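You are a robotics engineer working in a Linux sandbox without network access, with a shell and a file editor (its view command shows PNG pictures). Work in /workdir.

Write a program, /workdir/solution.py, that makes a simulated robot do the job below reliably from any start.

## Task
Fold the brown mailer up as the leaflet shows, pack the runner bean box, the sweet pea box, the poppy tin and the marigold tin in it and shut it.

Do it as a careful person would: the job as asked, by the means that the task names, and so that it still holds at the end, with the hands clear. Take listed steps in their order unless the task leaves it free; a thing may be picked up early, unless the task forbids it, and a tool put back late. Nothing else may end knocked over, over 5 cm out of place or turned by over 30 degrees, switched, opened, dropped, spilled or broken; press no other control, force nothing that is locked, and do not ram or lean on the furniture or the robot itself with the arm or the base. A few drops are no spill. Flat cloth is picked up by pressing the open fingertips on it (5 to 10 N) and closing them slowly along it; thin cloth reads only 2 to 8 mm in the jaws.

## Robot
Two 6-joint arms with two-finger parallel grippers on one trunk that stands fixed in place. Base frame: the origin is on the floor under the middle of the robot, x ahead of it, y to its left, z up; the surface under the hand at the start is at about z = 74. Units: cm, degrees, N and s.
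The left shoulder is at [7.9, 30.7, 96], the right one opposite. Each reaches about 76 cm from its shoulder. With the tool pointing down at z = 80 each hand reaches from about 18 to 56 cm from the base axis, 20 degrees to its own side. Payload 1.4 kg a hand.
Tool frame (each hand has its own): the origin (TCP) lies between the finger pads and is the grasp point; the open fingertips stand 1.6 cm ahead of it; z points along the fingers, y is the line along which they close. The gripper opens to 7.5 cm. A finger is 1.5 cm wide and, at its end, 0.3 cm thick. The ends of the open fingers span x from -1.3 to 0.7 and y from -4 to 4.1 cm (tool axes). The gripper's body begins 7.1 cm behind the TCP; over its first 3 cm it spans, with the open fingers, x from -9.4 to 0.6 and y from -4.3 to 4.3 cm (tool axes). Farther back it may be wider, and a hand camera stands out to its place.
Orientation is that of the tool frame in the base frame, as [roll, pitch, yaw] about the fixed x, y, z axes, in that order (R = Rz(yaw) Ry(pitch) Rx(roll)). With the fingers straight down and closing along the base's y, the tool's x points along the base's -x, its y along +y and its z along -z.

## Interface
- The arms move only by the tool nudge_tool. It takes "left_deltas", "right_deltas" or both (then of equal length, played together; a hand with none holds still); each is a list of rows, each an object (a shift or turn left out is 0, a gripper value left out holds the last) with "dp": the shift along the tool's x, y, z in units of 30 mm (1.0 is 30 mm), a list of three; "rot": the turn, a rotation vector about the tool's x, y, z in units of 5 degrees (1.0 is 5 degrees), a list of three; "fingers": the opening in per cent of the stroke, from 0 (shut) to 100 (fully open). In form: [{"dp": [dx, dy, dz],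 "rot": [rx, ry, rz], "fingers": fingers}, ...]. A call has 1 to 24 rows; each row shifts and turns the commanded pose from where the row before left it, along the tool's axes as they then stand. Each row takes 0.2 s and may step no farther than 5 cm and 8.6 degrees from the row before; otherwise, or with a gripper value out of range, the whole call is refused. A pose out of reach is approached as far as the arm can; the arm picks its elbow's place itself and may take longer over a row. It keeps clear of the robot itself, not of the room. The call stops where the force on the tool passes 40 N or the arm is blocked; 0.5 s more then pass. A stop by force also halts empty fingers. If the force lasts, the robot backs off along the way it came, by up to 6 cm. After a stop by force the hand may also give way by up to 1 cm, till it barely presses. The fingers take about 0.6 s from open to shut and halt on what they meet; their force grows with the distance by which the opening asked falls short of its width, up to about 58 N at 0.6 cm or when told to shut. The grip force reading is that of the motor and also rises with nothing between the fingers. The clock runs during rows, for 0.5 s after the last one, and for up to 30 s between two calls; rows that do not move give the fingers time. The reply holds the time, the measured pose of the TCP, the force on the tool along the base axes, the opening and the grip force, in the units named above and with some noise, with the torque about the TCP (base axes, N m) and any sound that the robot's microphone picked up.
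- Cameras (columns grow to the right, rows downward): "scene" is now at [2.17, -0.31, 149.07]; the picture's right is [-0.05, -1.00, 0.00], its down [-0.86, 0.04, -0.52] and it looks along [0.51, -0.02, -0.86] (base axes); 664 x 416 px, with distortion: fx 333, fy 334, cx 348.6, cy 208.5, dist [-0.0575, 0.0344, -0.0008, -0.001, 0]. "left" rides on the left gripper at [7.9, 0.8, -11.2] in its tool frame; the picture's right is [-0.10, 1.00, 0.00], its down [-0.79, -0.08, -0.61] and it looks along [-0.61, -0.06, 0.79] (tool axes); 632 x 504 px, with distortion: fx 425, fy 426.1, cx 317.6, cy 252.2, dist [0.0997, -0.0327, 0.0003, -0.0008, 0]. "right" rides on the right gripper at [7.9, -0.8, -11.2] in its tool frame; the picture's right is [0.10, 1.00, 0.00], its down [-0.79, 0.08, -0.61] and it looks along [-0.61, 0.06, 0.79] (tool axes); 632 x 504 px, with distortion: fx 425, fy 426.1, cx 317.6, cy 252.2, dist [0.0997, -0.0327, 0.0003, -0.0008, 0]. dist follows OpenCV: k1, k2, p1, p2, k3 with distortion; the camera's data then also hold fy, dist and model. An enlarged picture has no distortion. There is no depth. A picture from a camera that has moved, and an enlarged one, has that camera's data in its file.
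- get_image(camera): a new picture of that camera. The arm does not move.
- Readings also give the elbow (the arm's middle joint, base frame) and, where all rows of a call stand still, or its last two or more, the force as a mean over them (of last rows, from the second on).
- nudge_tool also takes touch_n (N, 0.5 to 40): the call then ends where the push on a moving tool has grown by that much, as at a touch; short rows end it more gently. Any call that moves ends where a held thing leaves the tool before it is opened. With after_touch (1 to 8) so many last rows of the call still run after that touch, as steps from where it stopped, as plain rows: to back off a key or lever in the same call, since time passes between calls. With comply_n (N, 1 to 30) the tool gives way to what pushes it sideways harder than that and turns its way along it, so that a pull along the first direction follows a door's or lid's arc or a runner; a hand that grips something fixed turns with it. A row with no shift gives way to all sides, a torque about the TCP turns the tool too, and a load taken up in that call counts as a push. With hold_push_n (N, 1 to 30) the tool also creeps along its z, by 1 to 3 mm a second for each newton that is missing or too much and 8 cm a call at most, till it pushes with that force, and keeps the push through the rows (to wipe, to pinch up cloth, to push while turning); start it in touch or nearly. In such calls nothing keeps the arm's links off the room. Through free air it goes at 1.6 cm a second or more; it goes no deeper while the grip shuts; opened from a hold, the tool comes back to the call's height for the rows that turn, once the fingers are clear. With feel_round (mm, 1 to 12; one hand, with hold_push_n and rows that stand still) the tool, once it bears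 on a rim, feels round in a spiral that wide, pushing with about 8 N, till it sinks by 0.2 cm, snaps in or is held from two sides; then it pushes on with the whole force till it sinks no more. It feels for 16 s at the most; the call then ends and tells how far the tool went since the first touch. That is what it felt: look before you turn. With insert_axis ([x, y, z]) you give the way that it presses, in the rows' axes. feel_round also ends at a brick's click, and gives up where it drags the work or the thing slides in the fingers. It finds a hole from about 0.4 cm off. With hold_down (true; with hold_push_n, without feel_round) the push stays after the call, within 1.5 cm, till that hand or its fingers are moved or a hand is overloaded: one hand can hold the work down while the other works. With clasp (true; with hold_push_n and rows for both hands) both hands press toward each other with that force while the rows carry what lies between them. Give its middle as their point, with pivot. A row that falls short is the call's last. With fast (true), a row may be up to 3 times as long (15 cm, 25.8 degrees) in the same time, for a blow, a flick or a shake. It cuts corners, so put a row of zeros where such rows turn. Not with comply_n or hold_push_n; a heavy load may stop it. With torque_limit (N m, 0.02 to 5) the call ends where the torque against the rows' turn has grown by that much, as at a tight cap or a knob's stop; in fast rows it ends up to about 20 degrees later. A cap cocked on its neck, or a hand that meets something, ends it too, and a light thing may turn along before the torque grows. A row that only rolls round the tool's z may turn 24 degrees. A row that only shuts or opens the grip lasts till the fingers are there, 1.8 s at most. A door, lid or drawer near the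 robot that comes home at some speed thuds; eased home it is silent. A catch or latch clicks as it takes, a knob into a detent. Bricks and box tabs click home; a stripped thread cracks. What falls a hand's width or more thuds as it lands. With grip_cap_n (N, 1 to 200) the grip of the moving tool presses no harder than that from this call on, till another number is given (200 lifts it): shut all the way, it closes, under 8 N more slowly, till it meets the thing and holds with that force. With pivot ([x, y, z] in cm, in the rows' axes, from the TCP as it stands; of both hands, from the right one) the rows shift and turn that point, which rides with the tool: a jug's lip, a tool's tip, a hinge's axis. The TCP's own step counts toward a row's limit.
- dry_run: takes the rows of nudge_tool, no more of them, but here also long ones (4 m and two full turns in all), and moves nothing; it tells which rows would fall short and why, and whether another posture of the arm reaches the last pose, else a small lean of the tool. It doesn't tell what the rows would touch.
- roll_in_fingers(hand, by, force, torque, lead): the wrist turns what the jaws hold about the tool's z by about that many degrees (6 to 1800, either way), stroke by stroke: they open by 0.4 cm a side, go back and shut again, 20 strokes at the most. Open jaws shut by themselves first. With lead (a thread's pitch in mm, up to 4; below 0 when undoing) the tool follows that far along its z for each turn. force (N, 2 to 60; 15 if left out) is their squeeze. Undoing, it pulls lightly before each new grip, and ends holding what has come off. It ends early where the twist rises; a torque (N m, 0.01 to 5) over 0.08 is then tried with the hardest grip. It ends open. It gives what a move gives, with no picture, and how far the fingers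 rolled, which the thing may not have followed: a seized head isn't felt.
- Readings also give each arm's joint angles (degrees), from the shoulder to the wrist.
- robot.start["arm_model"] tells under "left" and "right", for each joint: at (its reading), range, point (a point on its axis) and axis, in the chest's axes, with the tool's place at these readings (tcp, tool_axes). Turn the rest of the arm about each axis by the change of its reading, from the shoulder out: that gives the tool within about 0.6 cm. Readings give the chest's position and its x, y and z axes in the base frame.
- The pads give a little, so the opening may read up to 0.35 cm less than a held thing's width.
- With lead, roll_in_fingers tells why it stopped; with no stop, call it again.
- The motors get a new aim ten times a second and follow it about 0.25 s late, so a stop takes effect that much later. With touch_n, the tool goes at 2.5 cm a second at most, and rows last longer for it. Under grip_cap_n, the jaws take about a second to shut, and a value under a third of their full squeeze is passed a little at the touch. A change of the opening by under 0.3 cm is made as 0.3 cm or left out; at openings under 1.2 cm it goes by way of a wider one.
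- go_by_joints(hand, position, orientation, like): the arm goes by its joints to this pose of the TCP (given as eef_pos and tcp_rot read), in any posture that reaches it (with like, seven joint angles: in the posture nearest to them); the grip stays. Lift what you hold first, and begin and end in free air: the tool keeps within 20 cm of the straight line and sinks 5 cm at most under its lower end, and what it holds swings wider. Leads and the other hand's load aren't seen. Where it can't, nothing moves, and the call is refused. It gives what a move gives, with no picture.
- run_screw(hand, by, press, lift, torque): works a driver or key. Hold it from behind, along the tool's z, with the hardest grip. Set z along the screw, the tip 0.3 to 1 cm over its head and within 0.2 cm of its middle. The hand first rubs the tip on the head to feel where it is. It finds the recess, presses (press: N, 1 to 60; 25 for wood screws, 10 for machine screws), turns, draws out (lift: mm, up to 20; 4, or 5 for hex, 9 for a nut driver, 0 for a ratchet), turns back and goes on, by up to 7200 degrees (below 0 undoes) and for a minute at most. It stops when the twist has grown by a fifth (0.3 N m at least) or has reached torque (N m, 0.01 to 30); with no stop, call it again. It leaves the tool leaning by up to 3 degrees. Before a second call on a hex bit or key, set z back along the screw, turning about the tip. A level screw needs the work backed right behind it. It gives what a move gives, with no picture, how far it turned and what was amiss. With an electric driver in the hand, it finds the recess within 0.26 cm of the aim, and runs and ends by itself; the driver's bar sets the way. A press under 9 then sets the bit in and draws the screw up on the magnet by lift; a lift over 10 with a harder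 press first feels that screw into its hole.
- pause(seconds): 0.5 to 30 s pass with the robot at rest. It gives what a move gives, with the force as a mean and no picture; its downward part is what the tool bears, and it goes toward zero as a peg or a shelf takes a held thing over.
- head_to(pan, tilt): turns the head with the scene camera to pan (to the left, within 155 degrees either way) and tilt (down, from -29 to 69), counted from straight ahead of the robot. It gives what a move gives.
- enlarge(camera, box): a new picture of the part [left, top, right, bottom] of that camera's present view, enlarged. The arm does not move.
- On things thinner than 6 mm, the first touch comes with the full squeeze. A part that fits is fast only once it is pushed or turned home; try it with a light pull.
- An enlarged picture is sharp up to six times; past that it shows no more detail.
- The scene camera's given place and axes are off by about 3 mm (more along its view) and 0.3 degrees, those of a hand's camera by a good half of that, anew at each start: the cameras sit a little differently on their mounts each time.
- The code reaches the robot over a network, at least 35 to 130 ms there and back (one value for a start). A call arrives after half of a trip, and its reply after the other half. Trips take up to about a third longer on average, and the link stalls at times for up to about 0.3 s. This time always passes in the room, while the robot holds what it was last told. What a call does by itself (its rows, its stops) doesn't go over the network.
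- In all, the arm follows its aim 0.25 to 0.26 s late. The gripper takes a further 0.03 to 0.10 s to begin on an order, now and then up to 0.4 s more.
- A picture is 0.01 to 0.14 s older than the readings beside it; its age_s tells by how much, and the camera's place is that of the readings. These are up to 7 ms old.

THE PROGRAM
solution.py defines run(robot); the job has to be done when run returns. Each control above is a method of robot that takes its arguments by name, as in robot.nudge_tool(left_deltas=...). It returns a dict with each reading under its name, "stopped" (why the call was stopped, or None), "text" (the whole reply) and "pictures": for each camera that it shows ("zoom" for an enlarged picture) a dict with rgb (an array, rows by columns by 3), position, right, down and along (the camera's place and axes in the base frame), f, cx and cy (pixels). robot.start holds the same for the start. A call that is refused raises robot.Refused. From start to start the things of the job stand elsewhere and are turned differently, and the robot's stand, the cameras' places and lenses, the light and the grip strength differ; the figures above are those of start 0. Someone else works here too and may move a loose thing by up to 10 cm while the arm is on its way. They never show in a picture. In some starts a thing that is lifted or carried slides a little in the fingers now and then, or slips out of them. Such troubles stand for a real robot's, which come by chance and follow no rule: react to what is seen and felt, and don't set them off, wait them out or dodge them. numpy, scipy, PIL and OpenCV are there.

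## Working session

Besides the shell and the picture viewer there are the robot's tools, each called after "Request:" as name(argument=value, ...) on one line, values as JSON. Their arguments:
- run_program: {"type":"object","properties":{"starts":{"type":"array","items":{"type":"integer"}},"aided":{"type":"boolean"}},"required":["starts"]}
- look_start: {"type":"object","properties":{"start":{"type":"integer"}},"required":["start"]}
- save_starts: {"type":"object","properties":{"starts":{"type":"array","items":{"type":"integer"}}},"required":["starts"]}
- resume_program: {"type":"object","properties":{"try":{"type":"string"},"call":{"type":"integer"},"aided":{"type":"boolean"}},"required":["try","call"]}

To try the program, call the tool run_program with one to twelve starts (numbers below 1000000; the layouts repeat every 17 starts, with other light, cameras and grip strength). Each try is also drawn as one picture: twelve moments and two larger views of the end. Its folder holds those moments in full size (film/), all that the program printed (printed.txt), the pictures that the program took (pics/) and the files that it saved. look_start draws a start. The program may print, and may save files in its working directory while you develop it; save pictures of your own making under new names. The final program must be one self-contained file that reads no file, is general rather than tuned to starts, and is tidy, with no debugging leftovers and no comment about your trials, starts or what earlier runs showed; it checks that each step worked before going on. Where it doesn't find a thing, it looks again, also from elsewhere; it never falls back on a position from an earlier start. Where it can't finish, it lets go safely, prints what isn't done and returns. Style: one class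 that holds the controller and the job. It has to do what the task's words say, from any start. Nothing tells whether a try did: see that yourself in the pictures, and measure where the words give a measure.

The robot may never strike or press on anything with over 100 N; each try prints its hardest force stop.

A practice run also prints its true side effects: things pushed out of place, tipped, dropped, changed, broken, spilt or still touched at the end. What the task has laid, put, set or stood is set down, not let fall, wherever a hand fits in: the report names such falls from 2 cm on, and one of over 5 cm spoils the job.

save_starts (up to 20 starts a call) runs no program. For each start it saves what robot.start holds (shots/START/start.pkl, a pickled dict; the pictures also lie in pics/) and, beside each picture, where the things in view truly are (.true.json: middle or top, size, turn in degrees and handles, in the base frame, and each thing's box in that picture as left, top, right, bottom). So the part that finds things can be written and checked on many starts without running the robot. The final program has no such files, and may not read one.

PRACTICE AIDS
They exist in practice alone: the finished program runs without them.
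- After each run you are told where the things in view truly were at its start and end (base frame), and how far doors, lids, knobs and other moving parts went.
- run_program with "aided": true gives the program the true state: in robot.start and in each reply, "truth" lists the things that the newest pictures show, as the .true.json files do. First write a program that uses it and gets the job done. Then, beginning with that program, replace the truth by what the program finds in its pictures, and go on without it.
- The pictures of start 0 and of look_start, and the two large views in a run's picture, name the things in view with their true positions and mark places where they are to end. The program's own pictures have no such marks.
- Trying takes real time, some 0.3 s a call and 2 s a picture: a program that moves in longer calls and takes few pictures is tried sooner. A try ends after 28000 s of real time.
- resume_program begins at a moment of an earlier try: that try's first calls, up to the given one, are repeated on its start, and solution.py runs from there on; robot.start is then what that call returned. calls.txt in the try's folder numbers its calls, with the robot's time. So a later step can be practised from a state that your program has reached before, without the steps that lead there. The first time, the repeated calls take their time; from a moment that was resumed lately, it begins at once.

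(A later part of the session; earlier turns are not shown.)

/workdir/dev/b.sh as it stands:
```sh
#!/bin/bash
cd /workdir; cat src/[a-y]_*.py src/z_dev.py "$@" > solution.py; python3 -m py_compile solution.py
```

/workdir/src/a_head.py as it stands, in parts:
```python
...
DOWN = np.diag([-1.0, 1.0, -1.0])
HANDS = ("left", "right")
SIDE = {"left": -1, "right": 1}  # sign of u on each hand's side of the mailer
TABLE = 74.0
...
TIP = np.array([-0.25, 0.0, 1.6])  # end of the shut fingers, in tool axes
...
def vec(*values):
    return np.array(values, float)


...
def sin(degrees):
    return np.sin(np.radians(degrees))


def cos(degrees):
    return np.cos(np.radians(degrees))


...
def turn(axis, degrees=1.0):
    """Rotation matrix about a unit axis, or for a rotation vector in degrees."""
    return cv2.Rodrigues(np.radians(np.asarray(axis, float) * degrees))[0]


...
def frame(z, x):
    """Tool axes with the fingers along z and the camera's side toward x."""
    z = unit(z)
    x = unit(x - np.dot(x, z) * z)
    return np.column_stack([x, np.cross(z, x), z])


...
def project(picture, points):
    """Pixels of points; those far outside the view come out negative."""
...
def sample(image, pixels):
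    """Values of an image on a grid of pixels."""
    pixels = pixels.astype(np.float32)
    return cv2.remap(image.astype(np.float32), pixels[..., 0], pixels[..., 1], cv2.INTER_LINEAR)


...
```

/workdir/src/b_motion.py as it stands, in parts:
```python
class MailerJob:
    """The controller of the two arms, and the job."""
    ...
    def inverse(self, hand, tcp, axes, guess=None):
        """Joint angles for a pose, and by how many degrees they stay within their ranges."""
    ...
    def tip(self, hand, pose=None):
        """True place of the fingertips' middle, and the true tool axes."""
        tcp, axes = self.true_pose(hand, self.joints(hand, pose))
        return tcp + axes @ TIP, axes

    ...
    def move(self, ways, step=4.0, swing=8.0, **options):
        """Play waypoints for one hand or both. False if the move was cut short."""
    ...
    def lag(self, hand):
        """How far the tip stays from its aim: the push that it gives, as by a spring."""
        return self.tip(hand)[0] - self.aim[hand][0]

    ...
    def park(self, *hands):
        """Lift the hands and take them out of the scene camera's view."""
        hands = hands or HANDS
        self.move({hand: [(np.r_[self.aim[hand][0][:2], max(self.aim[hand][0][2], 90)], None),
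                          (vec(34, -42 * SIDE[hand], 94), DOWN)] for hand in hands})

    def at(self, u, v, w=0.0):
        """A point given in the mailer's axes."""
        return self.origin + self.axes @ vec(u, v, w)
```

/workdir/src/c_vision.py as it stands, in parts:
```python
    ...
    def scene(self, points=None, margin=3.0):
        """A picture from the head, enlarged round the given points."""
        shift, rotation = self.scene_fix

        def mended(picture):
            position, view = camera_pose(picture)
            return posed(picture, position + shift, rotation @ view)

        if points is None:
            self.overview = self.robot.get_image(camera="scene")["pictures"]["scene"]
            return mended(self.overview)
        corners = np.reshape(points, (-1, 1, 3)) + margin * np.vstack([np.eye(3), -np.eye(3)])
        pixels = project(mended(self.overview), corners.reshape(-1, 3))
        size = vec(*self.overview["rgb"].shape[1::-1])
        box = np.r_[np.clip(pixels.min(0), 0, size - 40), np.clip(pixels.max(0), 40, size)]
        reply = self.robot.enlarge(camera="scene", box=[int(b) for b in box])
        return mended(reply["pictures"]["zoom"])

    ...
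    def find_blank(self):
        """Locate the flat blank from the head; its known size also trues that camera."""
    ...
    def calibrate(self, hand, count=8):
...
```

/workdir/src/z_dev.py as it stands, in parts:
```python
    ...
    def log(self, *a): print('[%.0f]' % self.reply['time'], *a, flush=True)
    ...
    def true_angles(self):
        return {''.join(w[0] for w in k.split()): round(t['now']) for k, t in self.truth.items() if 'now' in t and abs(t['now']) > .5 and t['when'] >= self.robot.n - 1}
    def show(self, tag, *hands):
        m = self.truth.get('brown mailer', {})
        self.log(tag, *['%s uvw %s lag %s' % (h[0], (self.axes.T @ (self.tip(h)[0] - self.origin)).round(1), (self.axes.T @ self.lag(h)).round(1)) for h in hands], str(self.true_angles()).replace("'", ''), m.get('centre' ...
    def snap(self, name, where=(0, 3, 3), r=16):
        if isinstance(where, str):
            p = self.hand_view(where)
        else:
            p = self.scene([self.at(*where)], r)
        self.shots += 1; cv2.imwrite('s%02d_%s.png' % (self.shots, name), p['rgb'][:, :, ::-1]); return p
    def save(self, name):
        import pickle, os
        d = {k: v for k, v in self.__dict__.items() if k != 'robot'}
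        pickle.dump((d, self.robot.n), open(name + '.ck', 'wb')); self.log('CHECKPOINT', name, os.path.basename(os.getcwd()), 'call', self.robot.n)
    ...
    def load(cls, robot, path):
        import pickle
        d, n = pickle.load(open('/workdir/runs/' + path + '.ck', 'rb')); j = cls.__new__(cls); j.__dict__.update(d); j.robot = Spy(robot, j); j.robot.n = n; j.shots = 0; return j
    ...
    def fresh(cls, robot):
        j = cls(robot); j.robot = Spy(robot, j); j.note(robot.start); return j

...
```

Request:
resume_program(try="010_start8", call=45, aided=true)

```text
start 8: the program ran to its end; ended at 78 s after 13 calls; force stops 0; side effects: seed mailer is still touched; picture: runs/013_start8/film.png
truly, at the start (base frame, cm): brown mailer middle [39.4, -6.9, 74.1], turned -82.0 degrees; runner bean box middle [50.6, 17.7, 75.0], turned -42.0 degrees; brown mailer inside top [39.8, -6.8, 74.3], turned -82.0 degrees; sweet pea box middle [30.8, 37.5, 74.9], turned 104.0 degrees; poppy tin middle [44.0, -43.9, 74.8], turned 118.0 degrees; marigold tin middle [60.8, -43.6, 74.8], turned -31.0 degrees; brown mailer left front ear middle [29.4, 4.1, 74.1], turned to -0.0 degrees (shut 90.0, open 0.0); brown mailer left wall top middle [37.2, 9.2, 74.1], turned to 0.0 degrees (shut 90.0, open 0.0); brown mailer left inner wall middle [36.8, 12.4, 74.1], turned to 0.0 degrees (shut 90.0, open 0.0); brown mailer left outer wall middle [37.7, 6.0, 74.1], turned to -0.0 degrees (shut 90.0, open 0.0); brown mailer front wall middle [31.0, -8.0, 74.1], turned to 0.0 degrees (shut 90.0, open 0.0); brown mailer left back ear middle [46.1, 6.4, 74.1], turned to 0.0 degrees (shut 90.0, open 0.0); brown mailer back wall middle [47.9, -5.7, 74.1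], turned to -0.0 degrees (shut 90.0, open 0.0); brown mailer right front ear middle [32.7, -20.1, 74.1], turned to -0.0 degrees (shut 90.0, open 0.0); brown mailer left lid wing middle [54.8, 6.4, 74.1], turned to 0.0 degrees (shut 90.0, open 0.0); brown mailer right inner wall middle [42.0, -26.1, 74.1], turned to 0.0 degrees (shut 90.0, open 0.0)
truly, at the end (base frame, cm): brown mailer middle [39.5, -7.1, 74.1], turned -82.0 degrees; runner bean box middle [50.6, 17.7, 75.0], turned -42.0 degrees; brown mailer inside top [39.9, -7.1, 74.3], turned -82.0 degrees; poppy tin middle [44.0, -43.9, 74.8], turned 118.0 degrees; marigold tin middle [60.8, -43.6, 74.8], turned -31.0 degrees; brown mailer right inner wall middle [42.2, -26.3, 74.2], turned to -0.2 degrees (shut 90.0, open 0.0); brown mailer right wall top middle [41.7, -23.2, 74.2], turned to -0.3 degrees (shut 90.0, open 0.0); brown mailer right outer wall middle [41.3, -20.0, 74.2], turned to 0.6 degrees (shut 90.0, open 0.0); brown mailer back wall middle [48.0, -5.9, 74.1], turned to -0.0 degrees (shut 90.0, open 0.0); brown mailer left outer wall middle [37.8, 5.8, 74.2], turned to 0.0 degrees (shut 90.0, open 0.0); brown mailer front wall middle [31.1, -8.3, 74.2], turned to 0.0 degrees (shut 90.0, open 0.0); brown mailer left back ear middle [46.2, 6.2, 74.2], turned to 0.0 degrees (shut 90.0, open 0.0); brown mailer left front ear middle [29.5, 3.9, 74.2], turned to 0.0 degrees (shut 90.0, open 0.0); brown mailer right front ear middle [32.9, -20.4, 74.2], turned to 0.0 degrees (shut 90.0, open 0.0); brown mailer left wall top middle [37.3, 9.0, 74.2], turned to -0.0 degrees (shut 90.0, open 0.0); brown mailer right back ear middle [49.5, -18.1, 74.2], turned to 0.0 degrees (shut 90.0, open 0.0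)
truly, parts that move: brown mailer left front ear turns from 90 (shut) to 0 (open) degrees: -0 at the start, -0 to -0 on the way, 0 at the end; brown mailer left wall top turns from 90 (shut) to 0 (open) degrees: 0 at the start, 0 to 0 on the way, -0 at the end; brown mailer left inner wall turns from 90 (shut) to 0 (open) degrees: 0 at the start, 0 to 0 on the way, -0 at the end; brown mailer left outer wall turns from 90 (shut) to 0 (open) degrees: -0 at the start, -0 to -0 on the way, 0 at the end; brown mailer front wall turns from 90 (shut) to 0 (open) degrees: 0 at the start, 0 to 0 on the way, 0 at the end; brown mailer left back ear turns from 90 (shut) to 0 (open) degrees: 0 at the start, 0 to 0 on the way, 0 at the end; brown mailer back wall turns from 90 (shut) to 0 (open) degrees: -0 at the start, -0 to -0 on the way, -0 at the end; brown mailer right front ear turns from 90 (shut) to 0 (open) degrees: -0 at the start, -0 to -0 on the way, 0 at the end
[66] push r uvw [22.1  0.2  0.1] lag [2.1 0.2 0.3] {} [39.5, -7.1, 74.1] -82.0 
[67] [(19, 2.2), (17, 4), (14, 4.5)] r uvw [14.  -0.2  4.3] lag [ 0.  -0.2 -0.2] {row: 1} [39.5, -7.1, 74.1] -82.0 
[68] (12, 4.5) r uvw [12.2 -0.1  4.2] lag [ 0.2 -0.1 -0.3] {row: 1} [39.5, -7.1, 74.1] -82.0 
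[69] (11, 4.5) r uvw [11.1 -0.1  4.3] lag [ 0.1 -0.1 -0.2] {row: 1} [39.5, -7.1, 74.1] -82.0 
[70] (10.3, 4.5) r uvw [10.5 -0.   4.2] lag [ 0.2 -0.  -0.3] {row: 1} [39.5, -7.1, 74.1] -82.0 
[72] off r uvw [18.8  0.1  5.4] lag [-0.2  0.1  0.4] {row: 1} [39.5, -7.1, 74.1] -82.0 
[72] later {row: 1} [39.5, -7.1, 74.1] -82.0
```

```bash
cd /workdir; cat > dev/e7.py <<'E'
def run(robot):
    j=MailerJob.load(robot,'010_start8/held'); j.origin=j.origin+vec(.1,-.2,0)
    U,V=j.axes[:,0],j.axes[:,1]
    j.snap('a',(15,0,4),8)
    def ang(): 
        a=j.true_angles(); return [a.get(k,0) for k in ('row','rwt','riw')]
    def flatten():
        R=frame(-Z*cos(10)-U*sin(10),-V)
        j.move({'right':[(j.at(27,0,9),R,0),(j.at(10,0,14),R),(j.at(10,0,8),R),(j.at(20.5,0,3),R),(j.at(20.5,0,-1),R),(j.at(20.5,0,3),R)]}); j.log('flat',ang())
    for tilt,push,way in ((4,2,[(1,2.2),(2,3.5),(4,4),(6,4)]),(10,2,[(1,2.2),(2,3.5),(4,4),(6,4)]),(4,1,[(.5,1),(1,2),(2,3),(4,4)]),(4,3.5,[(0,1),(0,2),(1,3),(3,4)])):
        R=frame(-Z*cos(tilt)-U*sin(tilt),-V); off=R[:,1]*np.sign(R[:,1]@U)*3.75
        P=lambda u,w:(j.at(u,0,w)-off,R,7.5)
        j.move({'right':[P(24,4),P(23,1),P(23,-.3)]})
        j.move({'right':[P(22.2-push,-.3)]},step=1); out=[]
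        def st(): out.append(str((j.axes.T@(j.tip('right')[0]+off-j.origin))[[0,2]].round(1))+str(ang()))
        st()
        for du,w in way:
            j.move({'right':[P(22.2-push-du,w)]},step=1.3); st()
        j.log(tilt,push,*out)
        if sum(ang())>25: break
        j.move({'right':[P(25,5)]},step=2)
        if sum(ang())>3: flatten()
    else: return
    j.snap('a',(15,0,4),8)
    j.save('up')
E
dev/b.sh dev/e7.py
```

```text
(no output)
```

Request:
resume_program(try="010_start8", call=45, aided=true)

```text
start 8: the program ran to its end; ended at 70 s after 8 calls; force stops 0; side effects: seed mailer is still touched; seed mailer right inner is still touched; picture: runs/014_start8/film.png
truly, at the start (base frame, cm): brown mailer middle [39.4, -6.9, 74.1], turned -82.0 degrees; runner bean box middle [50.6, 17.7, 75.0], turned -42.0 degrees; brown mailer inside top [39.8, -6.8, 74.3], turned -82.0 degrees; sweet pea box middle [30.8, 37.5, 74.9], turned 104.0 degrees; poppy tin middle [44.0, -43.9, 74.8], turned 118.0 degrees; marigold tin middle [60.8, -43.6, 74.8], turned -31.0 degrees; brown mailer left front ear middle [29.4, 4.1, 74.1], turned to -0.0 degrees (shut 90.0, open 0.0); brown mailer left wall top middle [37.2, 9.2, 74.1], turned to 0.0 degrees (shut 90.0, open 0.0); brown mailer left inner wall middle [36.8, 12.4, 74.1], turned to 0.0 degrees (shut 90.0, open 0.0); brown mailer left outer wall middle [37.7, 6.0, 74.1], turned to -0.0 degrees (shut 90.0, open 0.0); brown mailer front wall middle [31.0, -8.0, 74.1], turned to 0.0 degrees (shut 90.0, open 0.0); brown mailer left back ear middle [46.1, 6.4, 74.1], turned to 0.0 degrees (shut 90.0, open 0.0); brown mailer back wall middle [47.9, -5.7, 74.1], turned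 to -0.0 degrees (shut 90.0, open 0.0); brown mailer right front ear middle [32.7, -20.1, 74.1], turned to -0.0 degrees (shut 90.0, open 0.0); brown mailer left lid wing middle [54.8, 6.4, 74.1], turned to 0.0 degrees (shut 90.0, open 0.0); brown mailer right inner wall middle [42.0, -26.1, 74.1], turned to 0.0 degrees (shut 90.0, open 0.0)
truly, at the end (base frame, cm): brown mailer middle [39.5, -7.1, 74.1], turned -82.0 degrees; runner bean box middle [50.6, 17.7, 75.0], turned -42.0 degrees; brown mailer inside top [39.9, -7.0, 74.3], turned -82.0 degrees; poppy tin middle [44.0, -43.9, 74.8], turned 118.0 degrees; marigold tin middle [60.8, -43.6, 74.8], turned -31.0 degrees; brown mailer right inner wall middle [41.9, -24.3, 77.0], turned to 61.6 degrees (shut 90.0, open 0.0); brown mailer right outer wall middle [41.3, -20.0, 74.1], turned to -0.0 degrees (shut 90.0, open 0.0); brown mailer right wall top middle [41.7, -23.2, 74.2], turned to 11.7 degrees (shut 90.0, open 0.0); brown mailer back wall middle [48.0, -5.9, 74.1], turned to -0.0 degrees (shut 90.0, open 0.0); brown mailer left outer wall middle [37.8, 5.8, 74.2], turned to 0.0 degrees (shut 90.0, open 0.0); brown mailer front wall middle [31.1, -8.2, 74.2], turned to 0.0 degrees (shut 90.0, open 0.0); brown mailer right front ear middle [32.8, -20.3, 74.2], turned to 0.0 degrees (shut 90.0, open 0.0); brown mailer right back ear middle [49.5, -18.1, 74.2], turned to 0.0 degrees (shut 90.0, open 0.0); brown mailer left back ear middle [46.2, 6.2, 74.2], turned to 0.0 degrees (shut 90.0, open 0.0); brown mailer left front ear middle [29.5, 3.9, 74.2], turned to 0.0 degrees (shut 90.0, open 0.0); brown mailer left wall top middle [37.3, 9.0, 74.2], turned to -0.0 degrees (shut 90.0, open 0.0)
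truly, parts that move: brown mailer left front ear turns from 90 (shut) to 0 (open) degrees: -0 at the start, -0 to -0 on the way, 0 at the end; brown mailer left wall top turns from 90 (shut) to 0 (open) degrees: 0 at the start, 0 to 0 on the way, -0 at the end; brown mailer left inner wall turns from 90 (shut) to 0 (open) degrees: 0 at the start, 0 to 0 on the way, -0 at the end; brown mailer left outer wall turns from 90 (shut) to 0 (open) degrees: -0 at the start, -0 to -0 on the way, 0 at the end; brown mailer front wall turns from 90 (shut) to 0 (open) degrees: 0 at the start, 0 to 0 on the way, 0 at the end; brown mailer left back ear turns from 90 (shut) to 0 (open) degrees: 0 at the start, 0 to 0 on the way, 0 at the end; brown mailer back wall turns from 90 (shut) to 0 (open) degrees: -0 at the start, -0 to -0 on the way, -0 at the end; brown mailer right front ear turns from 90 (shut) to 0 (open) degrees: -0 at the start, -0 to -0 on the way, 0 at the end
[70] 4 2 [21.9 -0.1][0, 0, 0] [21.6  2. ][4, 6, 6] [21.   3.4][4, 14, 13] [19.6  4.3][0, 22, 30] [17.9  4.9][0, 14, 59]
[70] CHECKPOINT up 014_start8 call 53
```

```bash
cd /workdir; cat > dev/e8.py <<'E'
def run(robot):
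    j=MailerJob.load(robot,'014_start8/up')
    U,V=j.axes[:,0],j.axes[:,1]
    def ang(): 
        a=j.true_angles(); return [a.get(k,0) for k in ('row','rwt','riw')]
    tilt=4
    R=frame(-Z*cos(tilt)-U*sin(tilt),-V); off=R[:,1]*np.sign(R[:,1]@U)*3.75
    P=lambda u,w:(j.at(u,0,w)-off,R,7.5)
    def st(tag): j.log(tag,(j.axes.T@(j.tip('right')[0]+off-j.origin))[[0,2]].round(1),ang(), j.lag('right').round(1))
    st('start')
    j.move({'right':[P(21,4)]},step=1.3); st('back')
    j.robot.pause(seconds=5); st('later')
    for u,w in ((16,4),(14,4),(12,4),(10,4),(8,4)):
        j.move({'right':[P(u,w)]},step=1.3); st('in')
        j.snap('a',(15,0,4),8)
        j.move({'right':[P(u+4,w)]},step=1.3); st('  back')
    j.robot.pause(seconds=20); st('later')
E
dev/b.sh dev/e8.py
```

```text
(no output)
```

Request:
resume_program(try="014_start8", call=53, aided=true)

```text
start 8: the program ran to its end; ended at 114 s after 18 calls; force stops 0; side effects: seed mailer is still touched; picture: runs/015_start8/film.png
truly, at the start (base frame, cm): brown mailer middle [39.4, -6.9, 74.1], turned -82.0 degrees; runner bean box middle [50.6, 17.7, 75.0], turned -42.0 degrees; brown mailer inside top [39.8, -6.8, 74.3], turned -82.0 degrees; sweet pea box middle [30.8, 37.5, 74.9], turned 104.0 degrees; poppy tin middle [44.0, -43.9, 74.8], turned 118.0 degrees; marigold tin middle [60.8, -43.6, 74.8], turned -31.0 degrees; brown mailer left front ear middle [29.4, 4.1, 74.1], turned to -0.0 degrees (shut 90.0, open 0.0); brown mailer left wall top middle [37.2, 9.2, 74.1], turned to 0.0 degrees (shut 90.0, open 0.0); brown mailer left inner wall middle [36.8, 12.4, 74.1], turned to 0.0 degrees (shut 90.0, open 0.0); brown mailer left outer wall middle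 [37.7, 6.0, 74.1], turned to -0.0 degrees (shut 90.0, open 0.0); brown mailer front wall middle [31.0, -8.0, 74.1], turned to 0.0 degrees (shut 90.0, open 0.0); brown mailer left back ear middle [46.1, 6.4, 74.1], turned to 0.0 degrees (shut 90.0, open 0.0); brown mailer back wall middle [47.9, -5.7, 74.1], turned to -0.0 degrees (shut 90.0, open 0.0); brown mailer right front ear middle [32.7, -20.1, 74.1], turned to -0.0 degrees (shut 90.0, open 0.0); brown mailer left lid wing middle [54.8, 6.4, 74.1], turned to 0.0 degrees (shut 90.0, open 0.0); brown mailer right inner wall middle [42.0, -26.1, 74.1], turned to 0.0 degrees (shut 90.0, open 0.0)
truly, at the end (base frame, cm): brown mailer middle [39.5, -7.1, 74.1], turned -82.0 degrees; runner bean box middle [50.6, 17.7, 75.0], turned -42.0 degrees; brown mailer inside top [39.9, -7.1, 74.3], turned -82.0 degrees; poppy tin middle [44.0, -43.9, 74.8], turned 118.0 degrees; marigold tin middle [60.8, -43.6, 74.8], turned -31.0 degrees; brown mailer right outer wall middle [41.3, -20.0, 74.2], turned to 0.0 degrees (shut 90.0, open 0.0); brown mailer back wall middle [48.0, -6.0, 74.1], turned to -0.0 degrees (shut 90.0, open 0.0); brown mailer right wall top middle [41.7, -23.2, 74.2], turned to 6.9 degrees (shut 90.0, open 0.0); brown mailer left outer wall middle [37.8, 5.8, 74.2], turned to 0.0 degrees (shut 90.0, open 0.0); brown mailer front wall middle [31.1, -8.3, 74.2], turned to 0.0 degrees (shut 90.0, open 0.0); brown mailer right front ear middle [32.9, -20.4, 74.2], turned to 0.0 degrees (shut 90.0, open 0.0); brown mailer right inner wall middle [42.1, -25.8, 75.9], turned to 28.2 degrees (shut 90.0, open 0.0); brown mailer right back ear middle [49.5, -18.1, 74.2], turned to 0.0 degrees (shut 90.0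, open 0.0); brown mailer left back ear middle [46.2, 6.1, 74.2], turned to 0.0 degrees (shut 90.0, open 0.0); brown mailer left front ear middle [29.5, 3.9, 74.2], turned to 0.0 degrees (shut 90.0, open 0.0); brown mailer left wall top middle [37.3, 9.0, 74.2], turned to -0.0 degrees (shut 90.0, open 0.0)
truly, parts that move: brown mailer left front ear turns from 90 (shut) to 0 (open) degrees: -0 at the start, -0 to -0 on the way, 0 at the end; brown mailer left wall top turns from 90 (shut) to 0 (open) degrees: 0 at the start, 0 to 0 on the way, -0 at the end; brown mailer left inner wall turns from 90 (shut) to 0 (open) degrees: 0 at the start, 0 to 0 on the way, -0 at the end; brown mailer left outer wall turns from 90 (shut) to 0 (open) degrees: -0 at the start, -0 to -0 on the way, 0 at the end; brown mailer front wall turns from 90 (shut) to 0 (open) degrees: 0 at the start, 0 to 0 on the way, 0 at the end; brown mailer left back ear turns from 90 (shut) to 0 (open) degrees: 0 at the start, 0 to 0 on the way, 0 at the end; brown mailer back wall turns from 90 (shut) to 0 (open) degrees: -0 at the start, -0 to -0 on the way, -0 at the end; brown mailer right front ear turns from 90 (shut) to 0 (open) degrees: -0 at the start, -0 to -0 on the way, 0 at the end
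[70] start [17.9  4.9] [0, 12, 62] [ 0.6 -3.6  0.9]
[72] back [21.2  4.4] [0, 7, 28] [-0.  -0.2  0.4]
[72] later [21.2  4.4] [0, 7, 28] [-0.  -0.2  0.4]
[79] in [16.3  4.2] [0, 7, 28] [ 0.2 -0.3  0.2]
[81]   back [20.   3.9] [0, 7, 28] [-0.1  0.  -0.1]
[82] in [14.2  4.2] [0, 7, 28] [-0.1 -0.2  0.2]
[84]   back [18.   3.9] [0, 7, 28] [-0.2 -0.1 -0.1]
[86] in [12.2  4. ] [0, 7, 28] [-0.1 -0.2  0. ]
[87]   back [16.   3.8] [0, 7, 28] [ 0.1  0.  -0.2]
[89] in [10.2  4.1] [0, 7, 28] [ 0.  -0.2  0.1]
[90]   back [14.   3.7] [0, 7, 28] [-0.2  0.  -0.3]
[92] in [10.1  4.4] [0, 7, 28] [ 0.4 -2.   0.4]
[94]   back [12.3  3.7] [0, 7, 28] [-0.1 -0.3 -0.3]
[94] later [12.3  3.7] [0, 7, 28] [-0.1 -0.3 -0.3]
```

```bash
cd /workdir; cat > dev/e8.py <<'E'
def run(robot):
    j=MailerJob.load(robot,'014_start8/up')
    U,V=j.axes[:,0],j.axes[:,1]
    def ang(): 
        a=j.true_angles(); return [a.get(k,0) for k in ('row','rwt','riw')]
    tilt=4
    R=frame(-Z*cos(tilt)-U*sin(tilt),-V); off=R[:,1]*np.sign(R[:,1]@U)*3.75
    P=lambda u,w:(j.at(u,0,w)-off,R,7.5)
    def st(): return str((j.axes.T@(j.tip('right')[0]+off-j.origin))[[0,2]].round(1))+str(ang())
    j.move({'right':[P(22.5,4),P(22.5,1.5)]},step=1.3); j.log(st())
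    for u,w in ((18,2),(17,2.5),(16,3),(15,3),(14,3),(13,3),(12,3),(12,2),(12,1)):
        j.move({'right':[P(18,1.7),P(16.5,2.8) if u<16.5 else P(u,w),P(u,max(w,2.8)) if u<16.5 else P(u,w),P(u,w)]},step=1.3); a=st()
        if u in(15,12): j.snap('a',(15,0,4),8)
        j.move({'right':[P(u,max(w,2.8)),P(18,2.5),P(22,1.7)]},step=1.3); j.log(a,'->',st())
    j.robot.pause(seconds=20); j.log('later',st())
E
dev/b.sh dev/e8.py
```

```text
(no output)
```

Request:
resume_program(try="014_start8", call=53, aided=true)

```text
start 8: the program ran to its end; ended at 138 s after 24 calls; force stops 0; side effects: seed mailer is still touched; picture: runs/016_start8/film.png
truly, at the start (base frame, cm): brown mailer middle [39.4, -6.9, 74.1], turned -82.0 degrees; runner bean box middle [50.6, 17.7, 75.0], turned -42.0 degrees; brown mailer inside top [39.8, -6.8, 74.3], turned -82.0 degrees; sweet pea box middle [30.8, 37.5, 74.9], turned 104.0 degrees; poppy tin middle [44.0, -43.9, 74.8], turned 118.0 degrees; marigold tin middle [60.8, -43.6, 74.8], turned -31.0 degrees; brown mailer left front ear middle [29.4, 4.1, 74.1], turned to -0.0 degrees (shut 90.0, open 0.0); brown mailer left wall top middle [37.2, 9.2, 74.1], turned to 0.0 degrees (shut 90.0, open 0.0); brown mailer left inner wall middle [36.8, 12.4, 74.1], turned to 0.0 degrees (shut 90.0, open 0.0); brown mailer left outer wall middle [37.7, 6.0, 74.1], turned to -0.0 degrees (shut 90.0, open 0.0); brown mailer front wall middle [31.0, -8.0, 74.1], turned to 0.0 degrees (shut 90.0, open 0.0); brown mailer left back ear middle [46.1, 6.4, 74.1], turned to 0.0 degrees (shut 90.0, open 0.0); brown mailer back wall middle [47.9, -5.7, 74.1], turned to -0.0 degrees (shut 90.0, open 0.0); brown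 mailer right front ear middle [32.7, -20.1, 74.1], turned to -0.0 degrees (shut 90.0, open 0.0); brown mailer left lid wing middle [54.8, 6.4, 74.1], turned to 0.0 degrees (shut 90.0, open 0.0); brown mailer right inner wall middle [42.0, -26.1, 74.1], turned to 0.0 degrees (shut 90.0, open 0.0)
truly, at the end (base frame, cm): brown mailer middle [39.5, -7.1, 74.1], turned -82.0 degrees; runner bean box middle [50.6, 17.7, 75.0], turned -42.0 degrees; brown mailer inside top [39.9, -7.1, 74.3], turned -82.0 degrees; poppy tin middle [44.0, -43.9, 74.8], turned 118.0 degrees; marigold tin middle [60.8, -43.6, 74.8], turned -31.0 degrees; brown mailer right inner wall middle [41.8, -23.9, 77.1], turned to 74.3 degrees (shut 90.0, open 0.0); brown mailer right wall top middle [41.7, -23.2, 74.2], turned to 8.3 degrees (shut 90.0, open 0.0); brown mailer right outer wall middle [41.3, -20.0, 74.1], turned to -0.0 degrees (shut 90.0, open 0.0); brown mailer back wall middle [48.0, -6.0, 74.2], turned to 0.0 degrees (shut 90.0, open 0.0); brown mailer left outer wall middle [37.8, 5.8, 74.2], turned to 0.0 degrees (shut 90.0, open 0.0); brown mailer front wall middle [31.1, -8.3, 74.2], turned to 0.0 degrees (shut 90.0, open 0.0); brown mailer right front ear middle [32.9, -20.4, 74.2], turned to 0.0 degrees (shut 90.0, open 0.0); brown mailer right back ear middle [49.5, -18.1, 74.2], turned to 0.0 degrees (shut 90.0, open 0.0); brown mailer left back ear middle [46.2, 6.1, 74.2], turned to 0.0 degrees (shut 90.0, open 0.0); brown mailer left front ear middle [29.5, 3.9, 74.2], turned to 0.0 degrees (shut 90.0, open 0.0); brown mailer left wall top middle [37.3, 9.0, 74.2], turned to -0.0 degrees (shut 90.0, open 0.0)
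truly, parts that move: brown mailer left front ear turns from 90 (shut) to 0 (open) degrees: -0 at the start, -0 to -0 on the way, 0 at the end; brown mailer left wall top turns from 90 (shut) to 0 (open) degrees: 0 at the start, 0 to 0 on the way, -0 at the end; brown mailer left inner wall turns from 90 (shut) to 0 (open) degrees: 0 at the start, 0 to 0 on the way, 0 at the end; brown mailer left outer wall turns from 90 (shut) to 0 (open) degrees: -0 at the start, -0 to -0 on the way, 0 at the end; brown mailer front wall turns from 90 (shut) to 0 (open) degrees: 0 at the start, 0 to 0 on the way, 0 at the end; brown mailer left back ear turns from 90 (shut) to 0 (open) degrees: 0 at the start, 0 to 0 on the way, 0 at the end; brown mailer back wall turns from 90 (shut) to 0 (open) degrees: -0 at the start, -0 to -0 on the way, 0 at the end; brown mailer right front ear turns from 90 (shut) to 0 (open) degrees: -0 at the start, -0 to -0 on the way, 0 at the end
[73] [22.7  1.9][0, 7, 28]
[77] [20.1  2.3][0, 8, 41] -> [22.2  1.9][1, 7, 28]
[80] [18.9  3. ][0, 12, 51] -> [22.3  2. ][1, 7, 28]
[85] [17.7  3.3][0, 16, 61] -> [22.2  1.9][1, 7, 30]
[90] [16.4  3.5][1, 19, 71] -> [22.2  2.1][1, 7, 35]
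[94] [16.1  2.9][10, 18, 67] -> [22.2  1.9][1, 7, 35]
[100] [15.2  3.2][14, 21, 87] -> [22.1  1.9][1, 8, 43]
[105] [13.4  3.4][8, 20, 114] -> [22.1  2.1][0, 8, 58]
[111] [13.3  2.4][2, 18, 128] -> [22.  2.][0, 8, 66]
[117] [12.7  1.7][0, 17, 144] -> [22.1  2.1][0, 8, 74]
[117] later [22.1  2.1][0, 8, 74]
```

```bash
cd /workdir
cat > dev/e9.py <<'E'
def run(robot):
    j=MailerJob.load(robot,'010_start8/cal')
    j.scene()
    def pose():
        m=j.truth['brown mailer']; return m['centre'][:2],m['yaw']
    c=j.at(2,0,0); 
    for depth in (1,2.5):
        R=turn(Z,20)@DOWN
        j.move({'right':[(c+6*Z,R,7.5),(c+1*Z,R),(c-depth*Z,R)]}); j.log('down',pose(),j.lag('right'))
        j.move({'right':[(None,turn(Z,-30)@R)]},swing=5); j.log('turn -30',pose())
        j.move({'right':[(None,R)]},swing=5); j.log('turn back',pose())
        j.move({'right':[(c-depth*Z+5*Y,R)]},step=1.5); j.log('shift +5y',pose(),j.lag('right'))
        j.move({'right':[(c-depth*Z,R)]},step=1.5); j.log('back',pose(),j.lag('right'))
        j.move({'right':[(c+6*Z,R)]})
    for depth in (1,2):
        def P(s,a,w): return (c+turn(Z,a)@j.axes@vec(13*s-2,0,w),turn(Z,a)@DOWN,0)
        j.move({h:[P(SIDE[h],0,8),P(SIDE[h],0,1),P(SIDE[h],0,-depth)] for h in HANDS}); j.log('two',pose(),j.lag('left'),j.lag('right'))
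        j.move({h:[P(SIDE[h],a,-depth) for a in (5,10,15,20,25,30)] for h in HANDS}); j.log('two +30',pose(),j.lag('left'),j.lag('right'))
        j.move({h:[P(SIDE[h],a,-depth) for a in (25,20,15,10,5,0)] for h in HANDS}); j.log('two 0',pose(),j.lag('left'),j.lag('right'))
E
dev/b.sh dev/e9.py
```

```text
(no output)
```

Request:
resume_program(try="010_start8", call=41, aided=true)

```text
start 8: the program ran to its end; ended at 89 s after 19 calls; force stops 0; side effects: seed mailer right side is still touched; seed mailer left side is still touched; picture: runs/017_start8/film.png
truly, at the start (base frame, cm): brown mailer middle [39.4, -6.9, 74.1], turned -82.0 degrees; runner bean box middle [50.6, 17.7, 75.0], turned -42.0 degrees; brown mailer inside top [39.8, -6.8, 74.3], turned -82.0 degrees; sweet pea box middle [30.8, 37.5, 74.9], turned 104.0 degrees; poppy tin middle [44.0, -43.9, 74.8], turned 118.0 degrees; marigold tin middle [60.8, -43.6, 74.8], turned -31.0 degrees; brown mailer left front ear middle [29.4, 4.1, 74.1], turned to -0.0 degrees (shut 90.0, open 0.0); brown mailer left wall top middle [37.2, 9.2, 74.1], turned to 0.0 degrees (shut 90.0, open 0.0); brown mailer left inner wall middle [36.8, 12.4, 74.1], turned to 0.0 degrees (shut 90.0, open 0.0); brown mailer left outer wall middle [37.7, 6.0, 74.1], turned to -0.0 degrees (shut 90.0, open 0.0); brown mailer front wall middle [31.0, -8.0, 74.1], turned to 0.0 degrees (shut 90.0, open 0.0); brown mailer left back ear middle [46.1, 6.4, 74.1], turned to 0.0 degrees (shut 90.0, open 0.0); brown mailer back wall middle [47.9, -5.7, 74.1], turned to -0.0 degrees (shut 90.0, open 0.0); brown mailer right front ear middle [32.7, -20.1, 74.1], turned to -0.0 degrees (shut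 90.0, open 0.0); brown mailer left lid wing middle [54.8, 6.4, 74.1], turned to 0.0 degrees (shut 90.0, open 0.0); brown mailer right inner wall middle [42.0, -26.1, 74.1], turned to 0.0 degrees (shut 90.0, open 0.0)
truly, at the end (base frame, cm): brown mailer middle [39.8, -5.7, 74.1], turned -66.0 degrees; runner bean box middle [49.6, 19.2, 75.0], turned -53.0 degrees; brown mailer inside top [40.2, -5.5, 74.3], turned -66.0 degrees; sweet pea box middle [30.8, 37.5, 74.9], turned 104.0 degrees; poppy tin middle [44.0, -43.9, 74.8], turned 118.0 degrees; marigold tin middle [60.8, -43.6, 74.8], turned -31.0 degrees; brown mailer left outer wall middle [34.6, 6.2, 74.1], turned to -0.0 degrees (shut 90.0, open 0.0); brown mailer right outer wall middle [45.0, -17.6, 74.1], turned to -0.0 degrees (shut 90.0, open 0.0); brown mailer right wall top middle [46.3, -20.6, 74.2], turned to 0.9 degrees (shut 90.0, open 0.0); brown mailer left wall top middle [33.3, 9.2, 74.2], turned to 0.2 degrees (shut 90.0, open 0.0); brown mailer right front ear middle [37.0, -20.3, 74.2], turned to 0.0 degrees (shut 90.0, open 0.0); brown mailer right inner wall middle [47.6, -23.5, 74.2], turned to -0.0 degrees (shut 90.0, open 0.0); brown mailer left front ear middle [27.2, 2.2, 74.2], turned to 0.0 degrees (shut 90.0, open 0.0); brown mailer left inner wall middle [32.1, 12.1, 74.2], turned to -0.0 degrees (shut 90.0, open 0.0); brown mailer left back ear middle [42.7, 8.9, 74.2], turned to 0.1 degrees (shut 90.0, open 0.0); brown mailer right back ear middle [52.4, -13.5, 74.2], turned to 0.1 degrees (shut 90.0, open 0.0)
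truly, parts that move: brown mailer left front ear turns from 90 (shut) to 0 (open) degrees: -0 at the start, -0 to -0 on the way, 0 at the end; brown mailer left wall top turns from 90 (shut) to 0 (open) degrees: 0 at the start, 0 to 0.2 on the way, 0.2 at the end; brown mailer left inner wall turns from 90 (shut) to 0 (open) degrees: 0 at the start, 0 to 0 on the way, -0 at the end; brown mailer left outer wall turns from 90 (shut) to 0 (open) degrees: -0 at the start, -0 to 0.1 on the way, -0 at the end; brown mailer front wall turns from 90 (shut) to 0 (open) degrees: 0 at the start, 0 to 0.1 on the way, 0.1 at the end; brown mailer left back ear turns from 90 (shut) to 0 (open) degrees: 0 at the start, 0 to 0.1 on the way, 0.1 at the end; brown mailer back wall turns from 90 (shut) to 0 (open) degrees: -0 at the start, -0 to -0 on the way, 0 at the end; brown mailer right front ear turns from 90 (shut) to 0 (open) degrees: -0 at the start, -0 to -0 on the way, 0 at the end
[59] down ([39.4, -6.9], -82.0) [0.39 0.04 1.24]
[61] turn -30 ([39.5, -6.8], -82.0)
[63] turn back ([40.1, -6.9], -81.0)
[64] shift +5y ([40.5, -4.9], -83.0) [-0.19 -0.55  1.26]
[66] back ([40.7, -6.7], -81.0) [0.55 1.51 1.42]
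[68] down ([40.7, -6.8], -81.0) [0.24 0.28 2.71]
[70] turn -30 ([40.8, -6.8], -81.0)
[72] turn back ([40.7, -6.7], -81.0)
[73] shift +5y ([40.7, -4.6], -83.0) [ 0.15 -1.53  2.82]
[75] back ([40.7, -4.8], -82.0) [0.49 2.5  2.91]
[79] two ([40.7, -4.9], -82.0) [0.43 0.1  1.2 ] [0.25 0.16 1.24]
[81] two +30 ([39.8, -5.6], -69.0) [ 2.21 -0.23  1.3 ] [-1.33 -0.9   1.2 ]
[83] two 0 ([40.3, -5.1], -74.0) [-1.37 -0.77  1.2 ] [2.81 0.76 1.4 ]
[85] two ([40.3, -5.1], -74.0) [ 0.05 -0.38  2.14] [0.46 0.16 2.21]
[87] two +30 ([39.6, -5.8], -65.0) [3.81 0.41 2.27] [-2.83 -1.78  2.19]
[89] two 0 ([39.8, -5.7], -66.0) [-2.13 -1.85  2.17] [2.14 0.26 2.34]
```

```bash
cd /workdir
cat > dev/top.py <<'E'
import sys,pickle,json,glob
exec(open('/workdir/src/a_head.py').read())
ims=[]
for s in range(17):
    st=pickle.load(open(f'/workdir/shots/{s}/start.pkl','rb')); p=st['pictures']['scene']
    xs=np.arange(90,0,-1/3.); ys=np.arange(70,-70,-1/3.)
    P=np.dstack([*np.meshgrid(xs,ys,indexing='ij'),np.full((len(xs),len(ys)),74.)])
    im=sample(p['rgb'],project(p,P)).astype(np.uint8)
    for x in (20,40,60,80): cv2.line(im,(0,(90-x)*3),(420,(90-x)*3),(255,255,0),1)
    for y in (-40,0,40): cv2.line(im,((70-y)*3,0),((70-y)*3,270),(255,255,0),1)
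    cv2.putText(im,str(s),(5,25),0,.9,(255,0,0),2); ims.append(im)
    t=json.load(open(glob.glob(f'/workdir/shots/{s}/pics/*scene.true.json')[0])); t=t if isinstance(t,list) else t['things']
    print(s,*[f"{x['name'][:6]} {x['centre'][0]:.0f},{x['centre'][1]:.0f}/{x['yaw']:.0f}" for x in t if 'yaw' in x and 'centre' in x])
ims+= [ims[0]*0]*3
cv2.imwrite('/workdir/pics/top.png',np.vstack([np.hstack(ims[i:i+4]) for i in range(0,20,4)])[:,:,::-1])
E
python3 dev/top.py
```

```text
0 brown  55,-16/89 runner 48,15/-145 sweet  37,35/-101 poppy  38,-38/-77 marigo 48,-46/-144
1 brown  47,2/14 runner 58,48/133 sweet  44,52/-102 poppy  46,-21/118 marigo 64,-13/-31
2 brown  33,-10/-87 runner 51,32/-116 sweet  47,10/110 poppy  40,-43/119 marigo 48,-28/106
3 brown  43,-5/15 runner 44,32/-125 sweet  24,35/-125 poppy  36,-25/72 marigo 29,-37/46
4 brown  42,10/-134 runner 48,46/-160 sweet  28,48/-8 poppy  57,-28/-115 marigo 37,-20/-13
5 brown  44,10/-32 runner 50,45/175 sweet  34,42/-149 poppy  52,-28/91 marigo 51,-16/45
6 brown  46,-4/-104 runner 61,25/-72 sweet  38,27/-17 poppy  58,-40/-125 marigo 51,-29/-82
7 brown  46,-5/-161 runner 41,14/20 sweet  44,28/178 poppy  39,-46/137 marigo 35,-34/-121
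8 brown  39,-7/-82 runner 51,18/-42 sweet  31,38/104 poppy  44,-44/118 marigo 61,-44/-31
9 brown  31,-0/-99 runner 33,36/43 sweet  49,18/-130 poppy  40,-33/-169 marigo 40,-22/-69
10 brown  45,3/100 runner 41,35/108 sweet  55,42/-108 poppy  34,-26/-87 marigo 55,-25/164
11 brown  55,-15/109 sweet  41,11/163 poppy  64,-48/128 marigo 51,-40/-94
12 brown  41,3/-98 runner 60,26/107 sweet  40,34/64 poppy  44,-26/-159 marigo 58,-24/-19
13 brown  27,12/-123 runner 43,44/-136 sweet  31,42/-174 poppy  41,-24/-62 marigo 23,-31/-159
14 brown  42,-20/13 runner 59,9/-46 sweet  47,26/68 poppy  44,-50/111 marigo 37,-39/-14
15 brown  40,15/88 runner 35,54/-53 sweet  28,44/92 poppy  30,-24/-115 marigo 58,-15/98
16 brown  42,9/59 runner 64,35/46 sweet  45,37/-119 poppy  54,-20/-43 marigo 32,-18/1
```

View /workdir/pics/top.png

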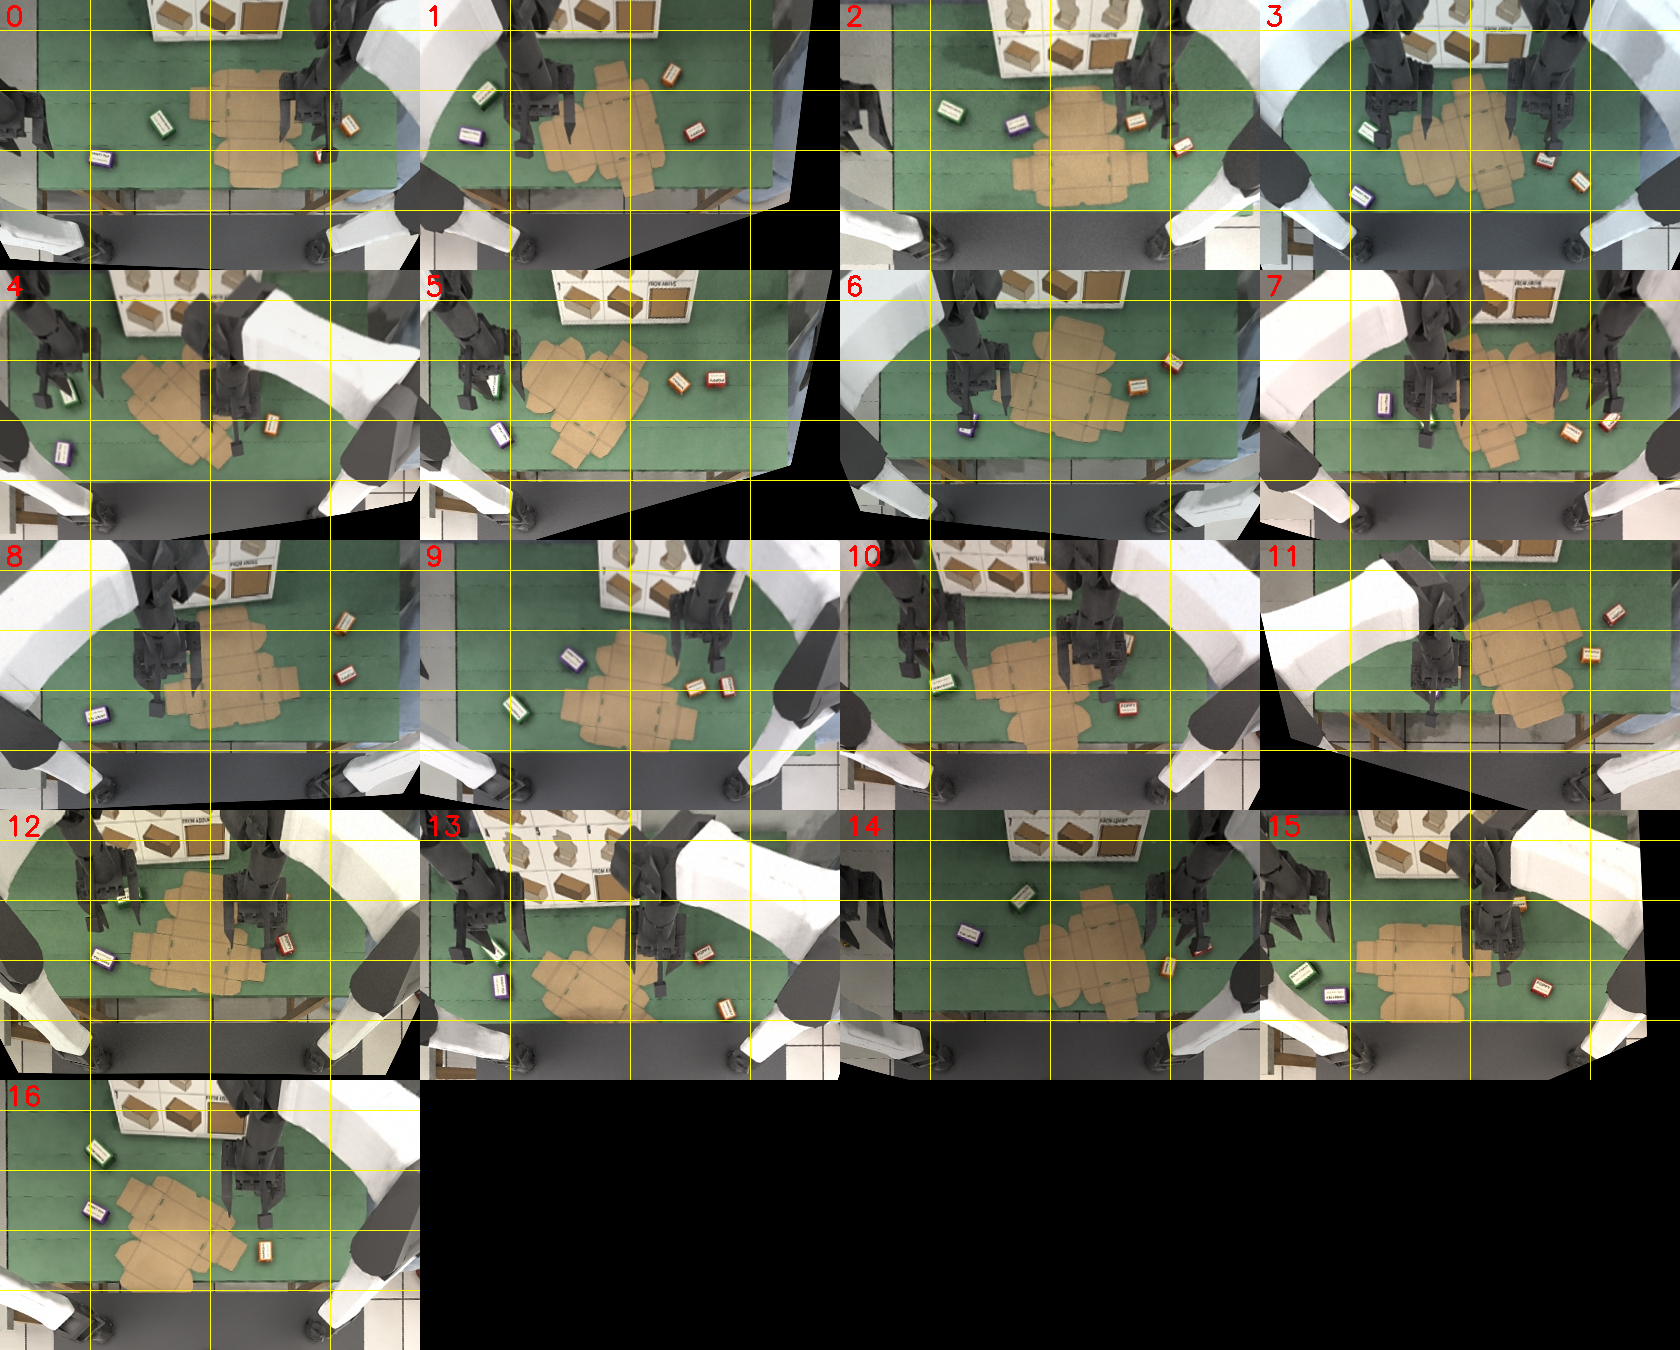

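```bash
cd /workdir; cat > dev/x1.py <<'E'
def boot(robot):
    j=MailerJob.fresh(robot); j.robot.head_to(pan=0,tilt=62); j.move({h:[(None,None,0)] for h in HANDS}); j.park(); j.find_blank()
    for h in HANDS: j.calibrate(h)
    j.scene(); j.save('cal'); return j
def sync(j):
    m=j.truth['brown mailer']; j.origin=vec(*m['centre'][:2],TABLE); j.axes=turn(Z,m['yaw'])
def lean(toward,deg,x): return frame(-Z*cos(deg)+toward*sin(deg),x)
def pad(p,R,out,opening):
    y=R[:,1]*np.sign(R[:,1]@out); return (p-y*opening/2,R,opening)
def margins(j,hand,way):
    return [round(j.inverse(hand,w[0]-w[1]@TIP,w[1])[1]) for w in way]
E
cat > dev/e10.py <<'E'
def run(robot):
    j=boot(robot)
    U,V=j.axes[:,0],j.axes[:,1]
    R=lean(-V,25,-U)
    j.move({'left':[(j.at(-4,4.3,10),R,0),(j.at(-4,4.3,1.5),R)]}); j.move({'left':[(j.at(-4,4.3,-2),R)]},step=1.5); j.show('hold','left')
    j.save('held')
    R=lean(V,4,-U); H=j.at(-4,-5.65,0)
    P=lambda a,r,o=7.5,R=R,dw=0: pad(H+r*(-V*cos(a)+Z*sin(a))+dw*Z,R,-V,o)
    j.move({'right':[P(0,7,dw=10),P(0,6.8,dw=1.5),P(0,6.6,dw=-.3)]})
    j.move({'right':[P(0,3.8,dw=-.3)]},step=1); j.show('push','right')
    for a in (35,60,90):
        j.move({'right':[P(a,3.8)]},step=1.3); j.show(a,'right')
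    j.snap('f90',(0,0,3),12)
    R=lean(V,15,-U)
    for a in (110,130,150,165,175):
        j.move({'right':[P(a,3.9,3,R,.3)]},step=1.3); j.show(a,'right')
    j.snap('f175',(0,0,3),12)
    j.move({'right':[P(130,4.5,3,R),P(100,7,3,R),P(80,10,3,R)]},step=2); j.show('off','right')
    j.move({'left':[(j.at(-4,4.3,10),None)]}); j.park(); j.show('end'); j.snap('end'); j.save('front')
E
dev/b.sh dev/x1.py dev/e10.py
```

```text
(no output)
```

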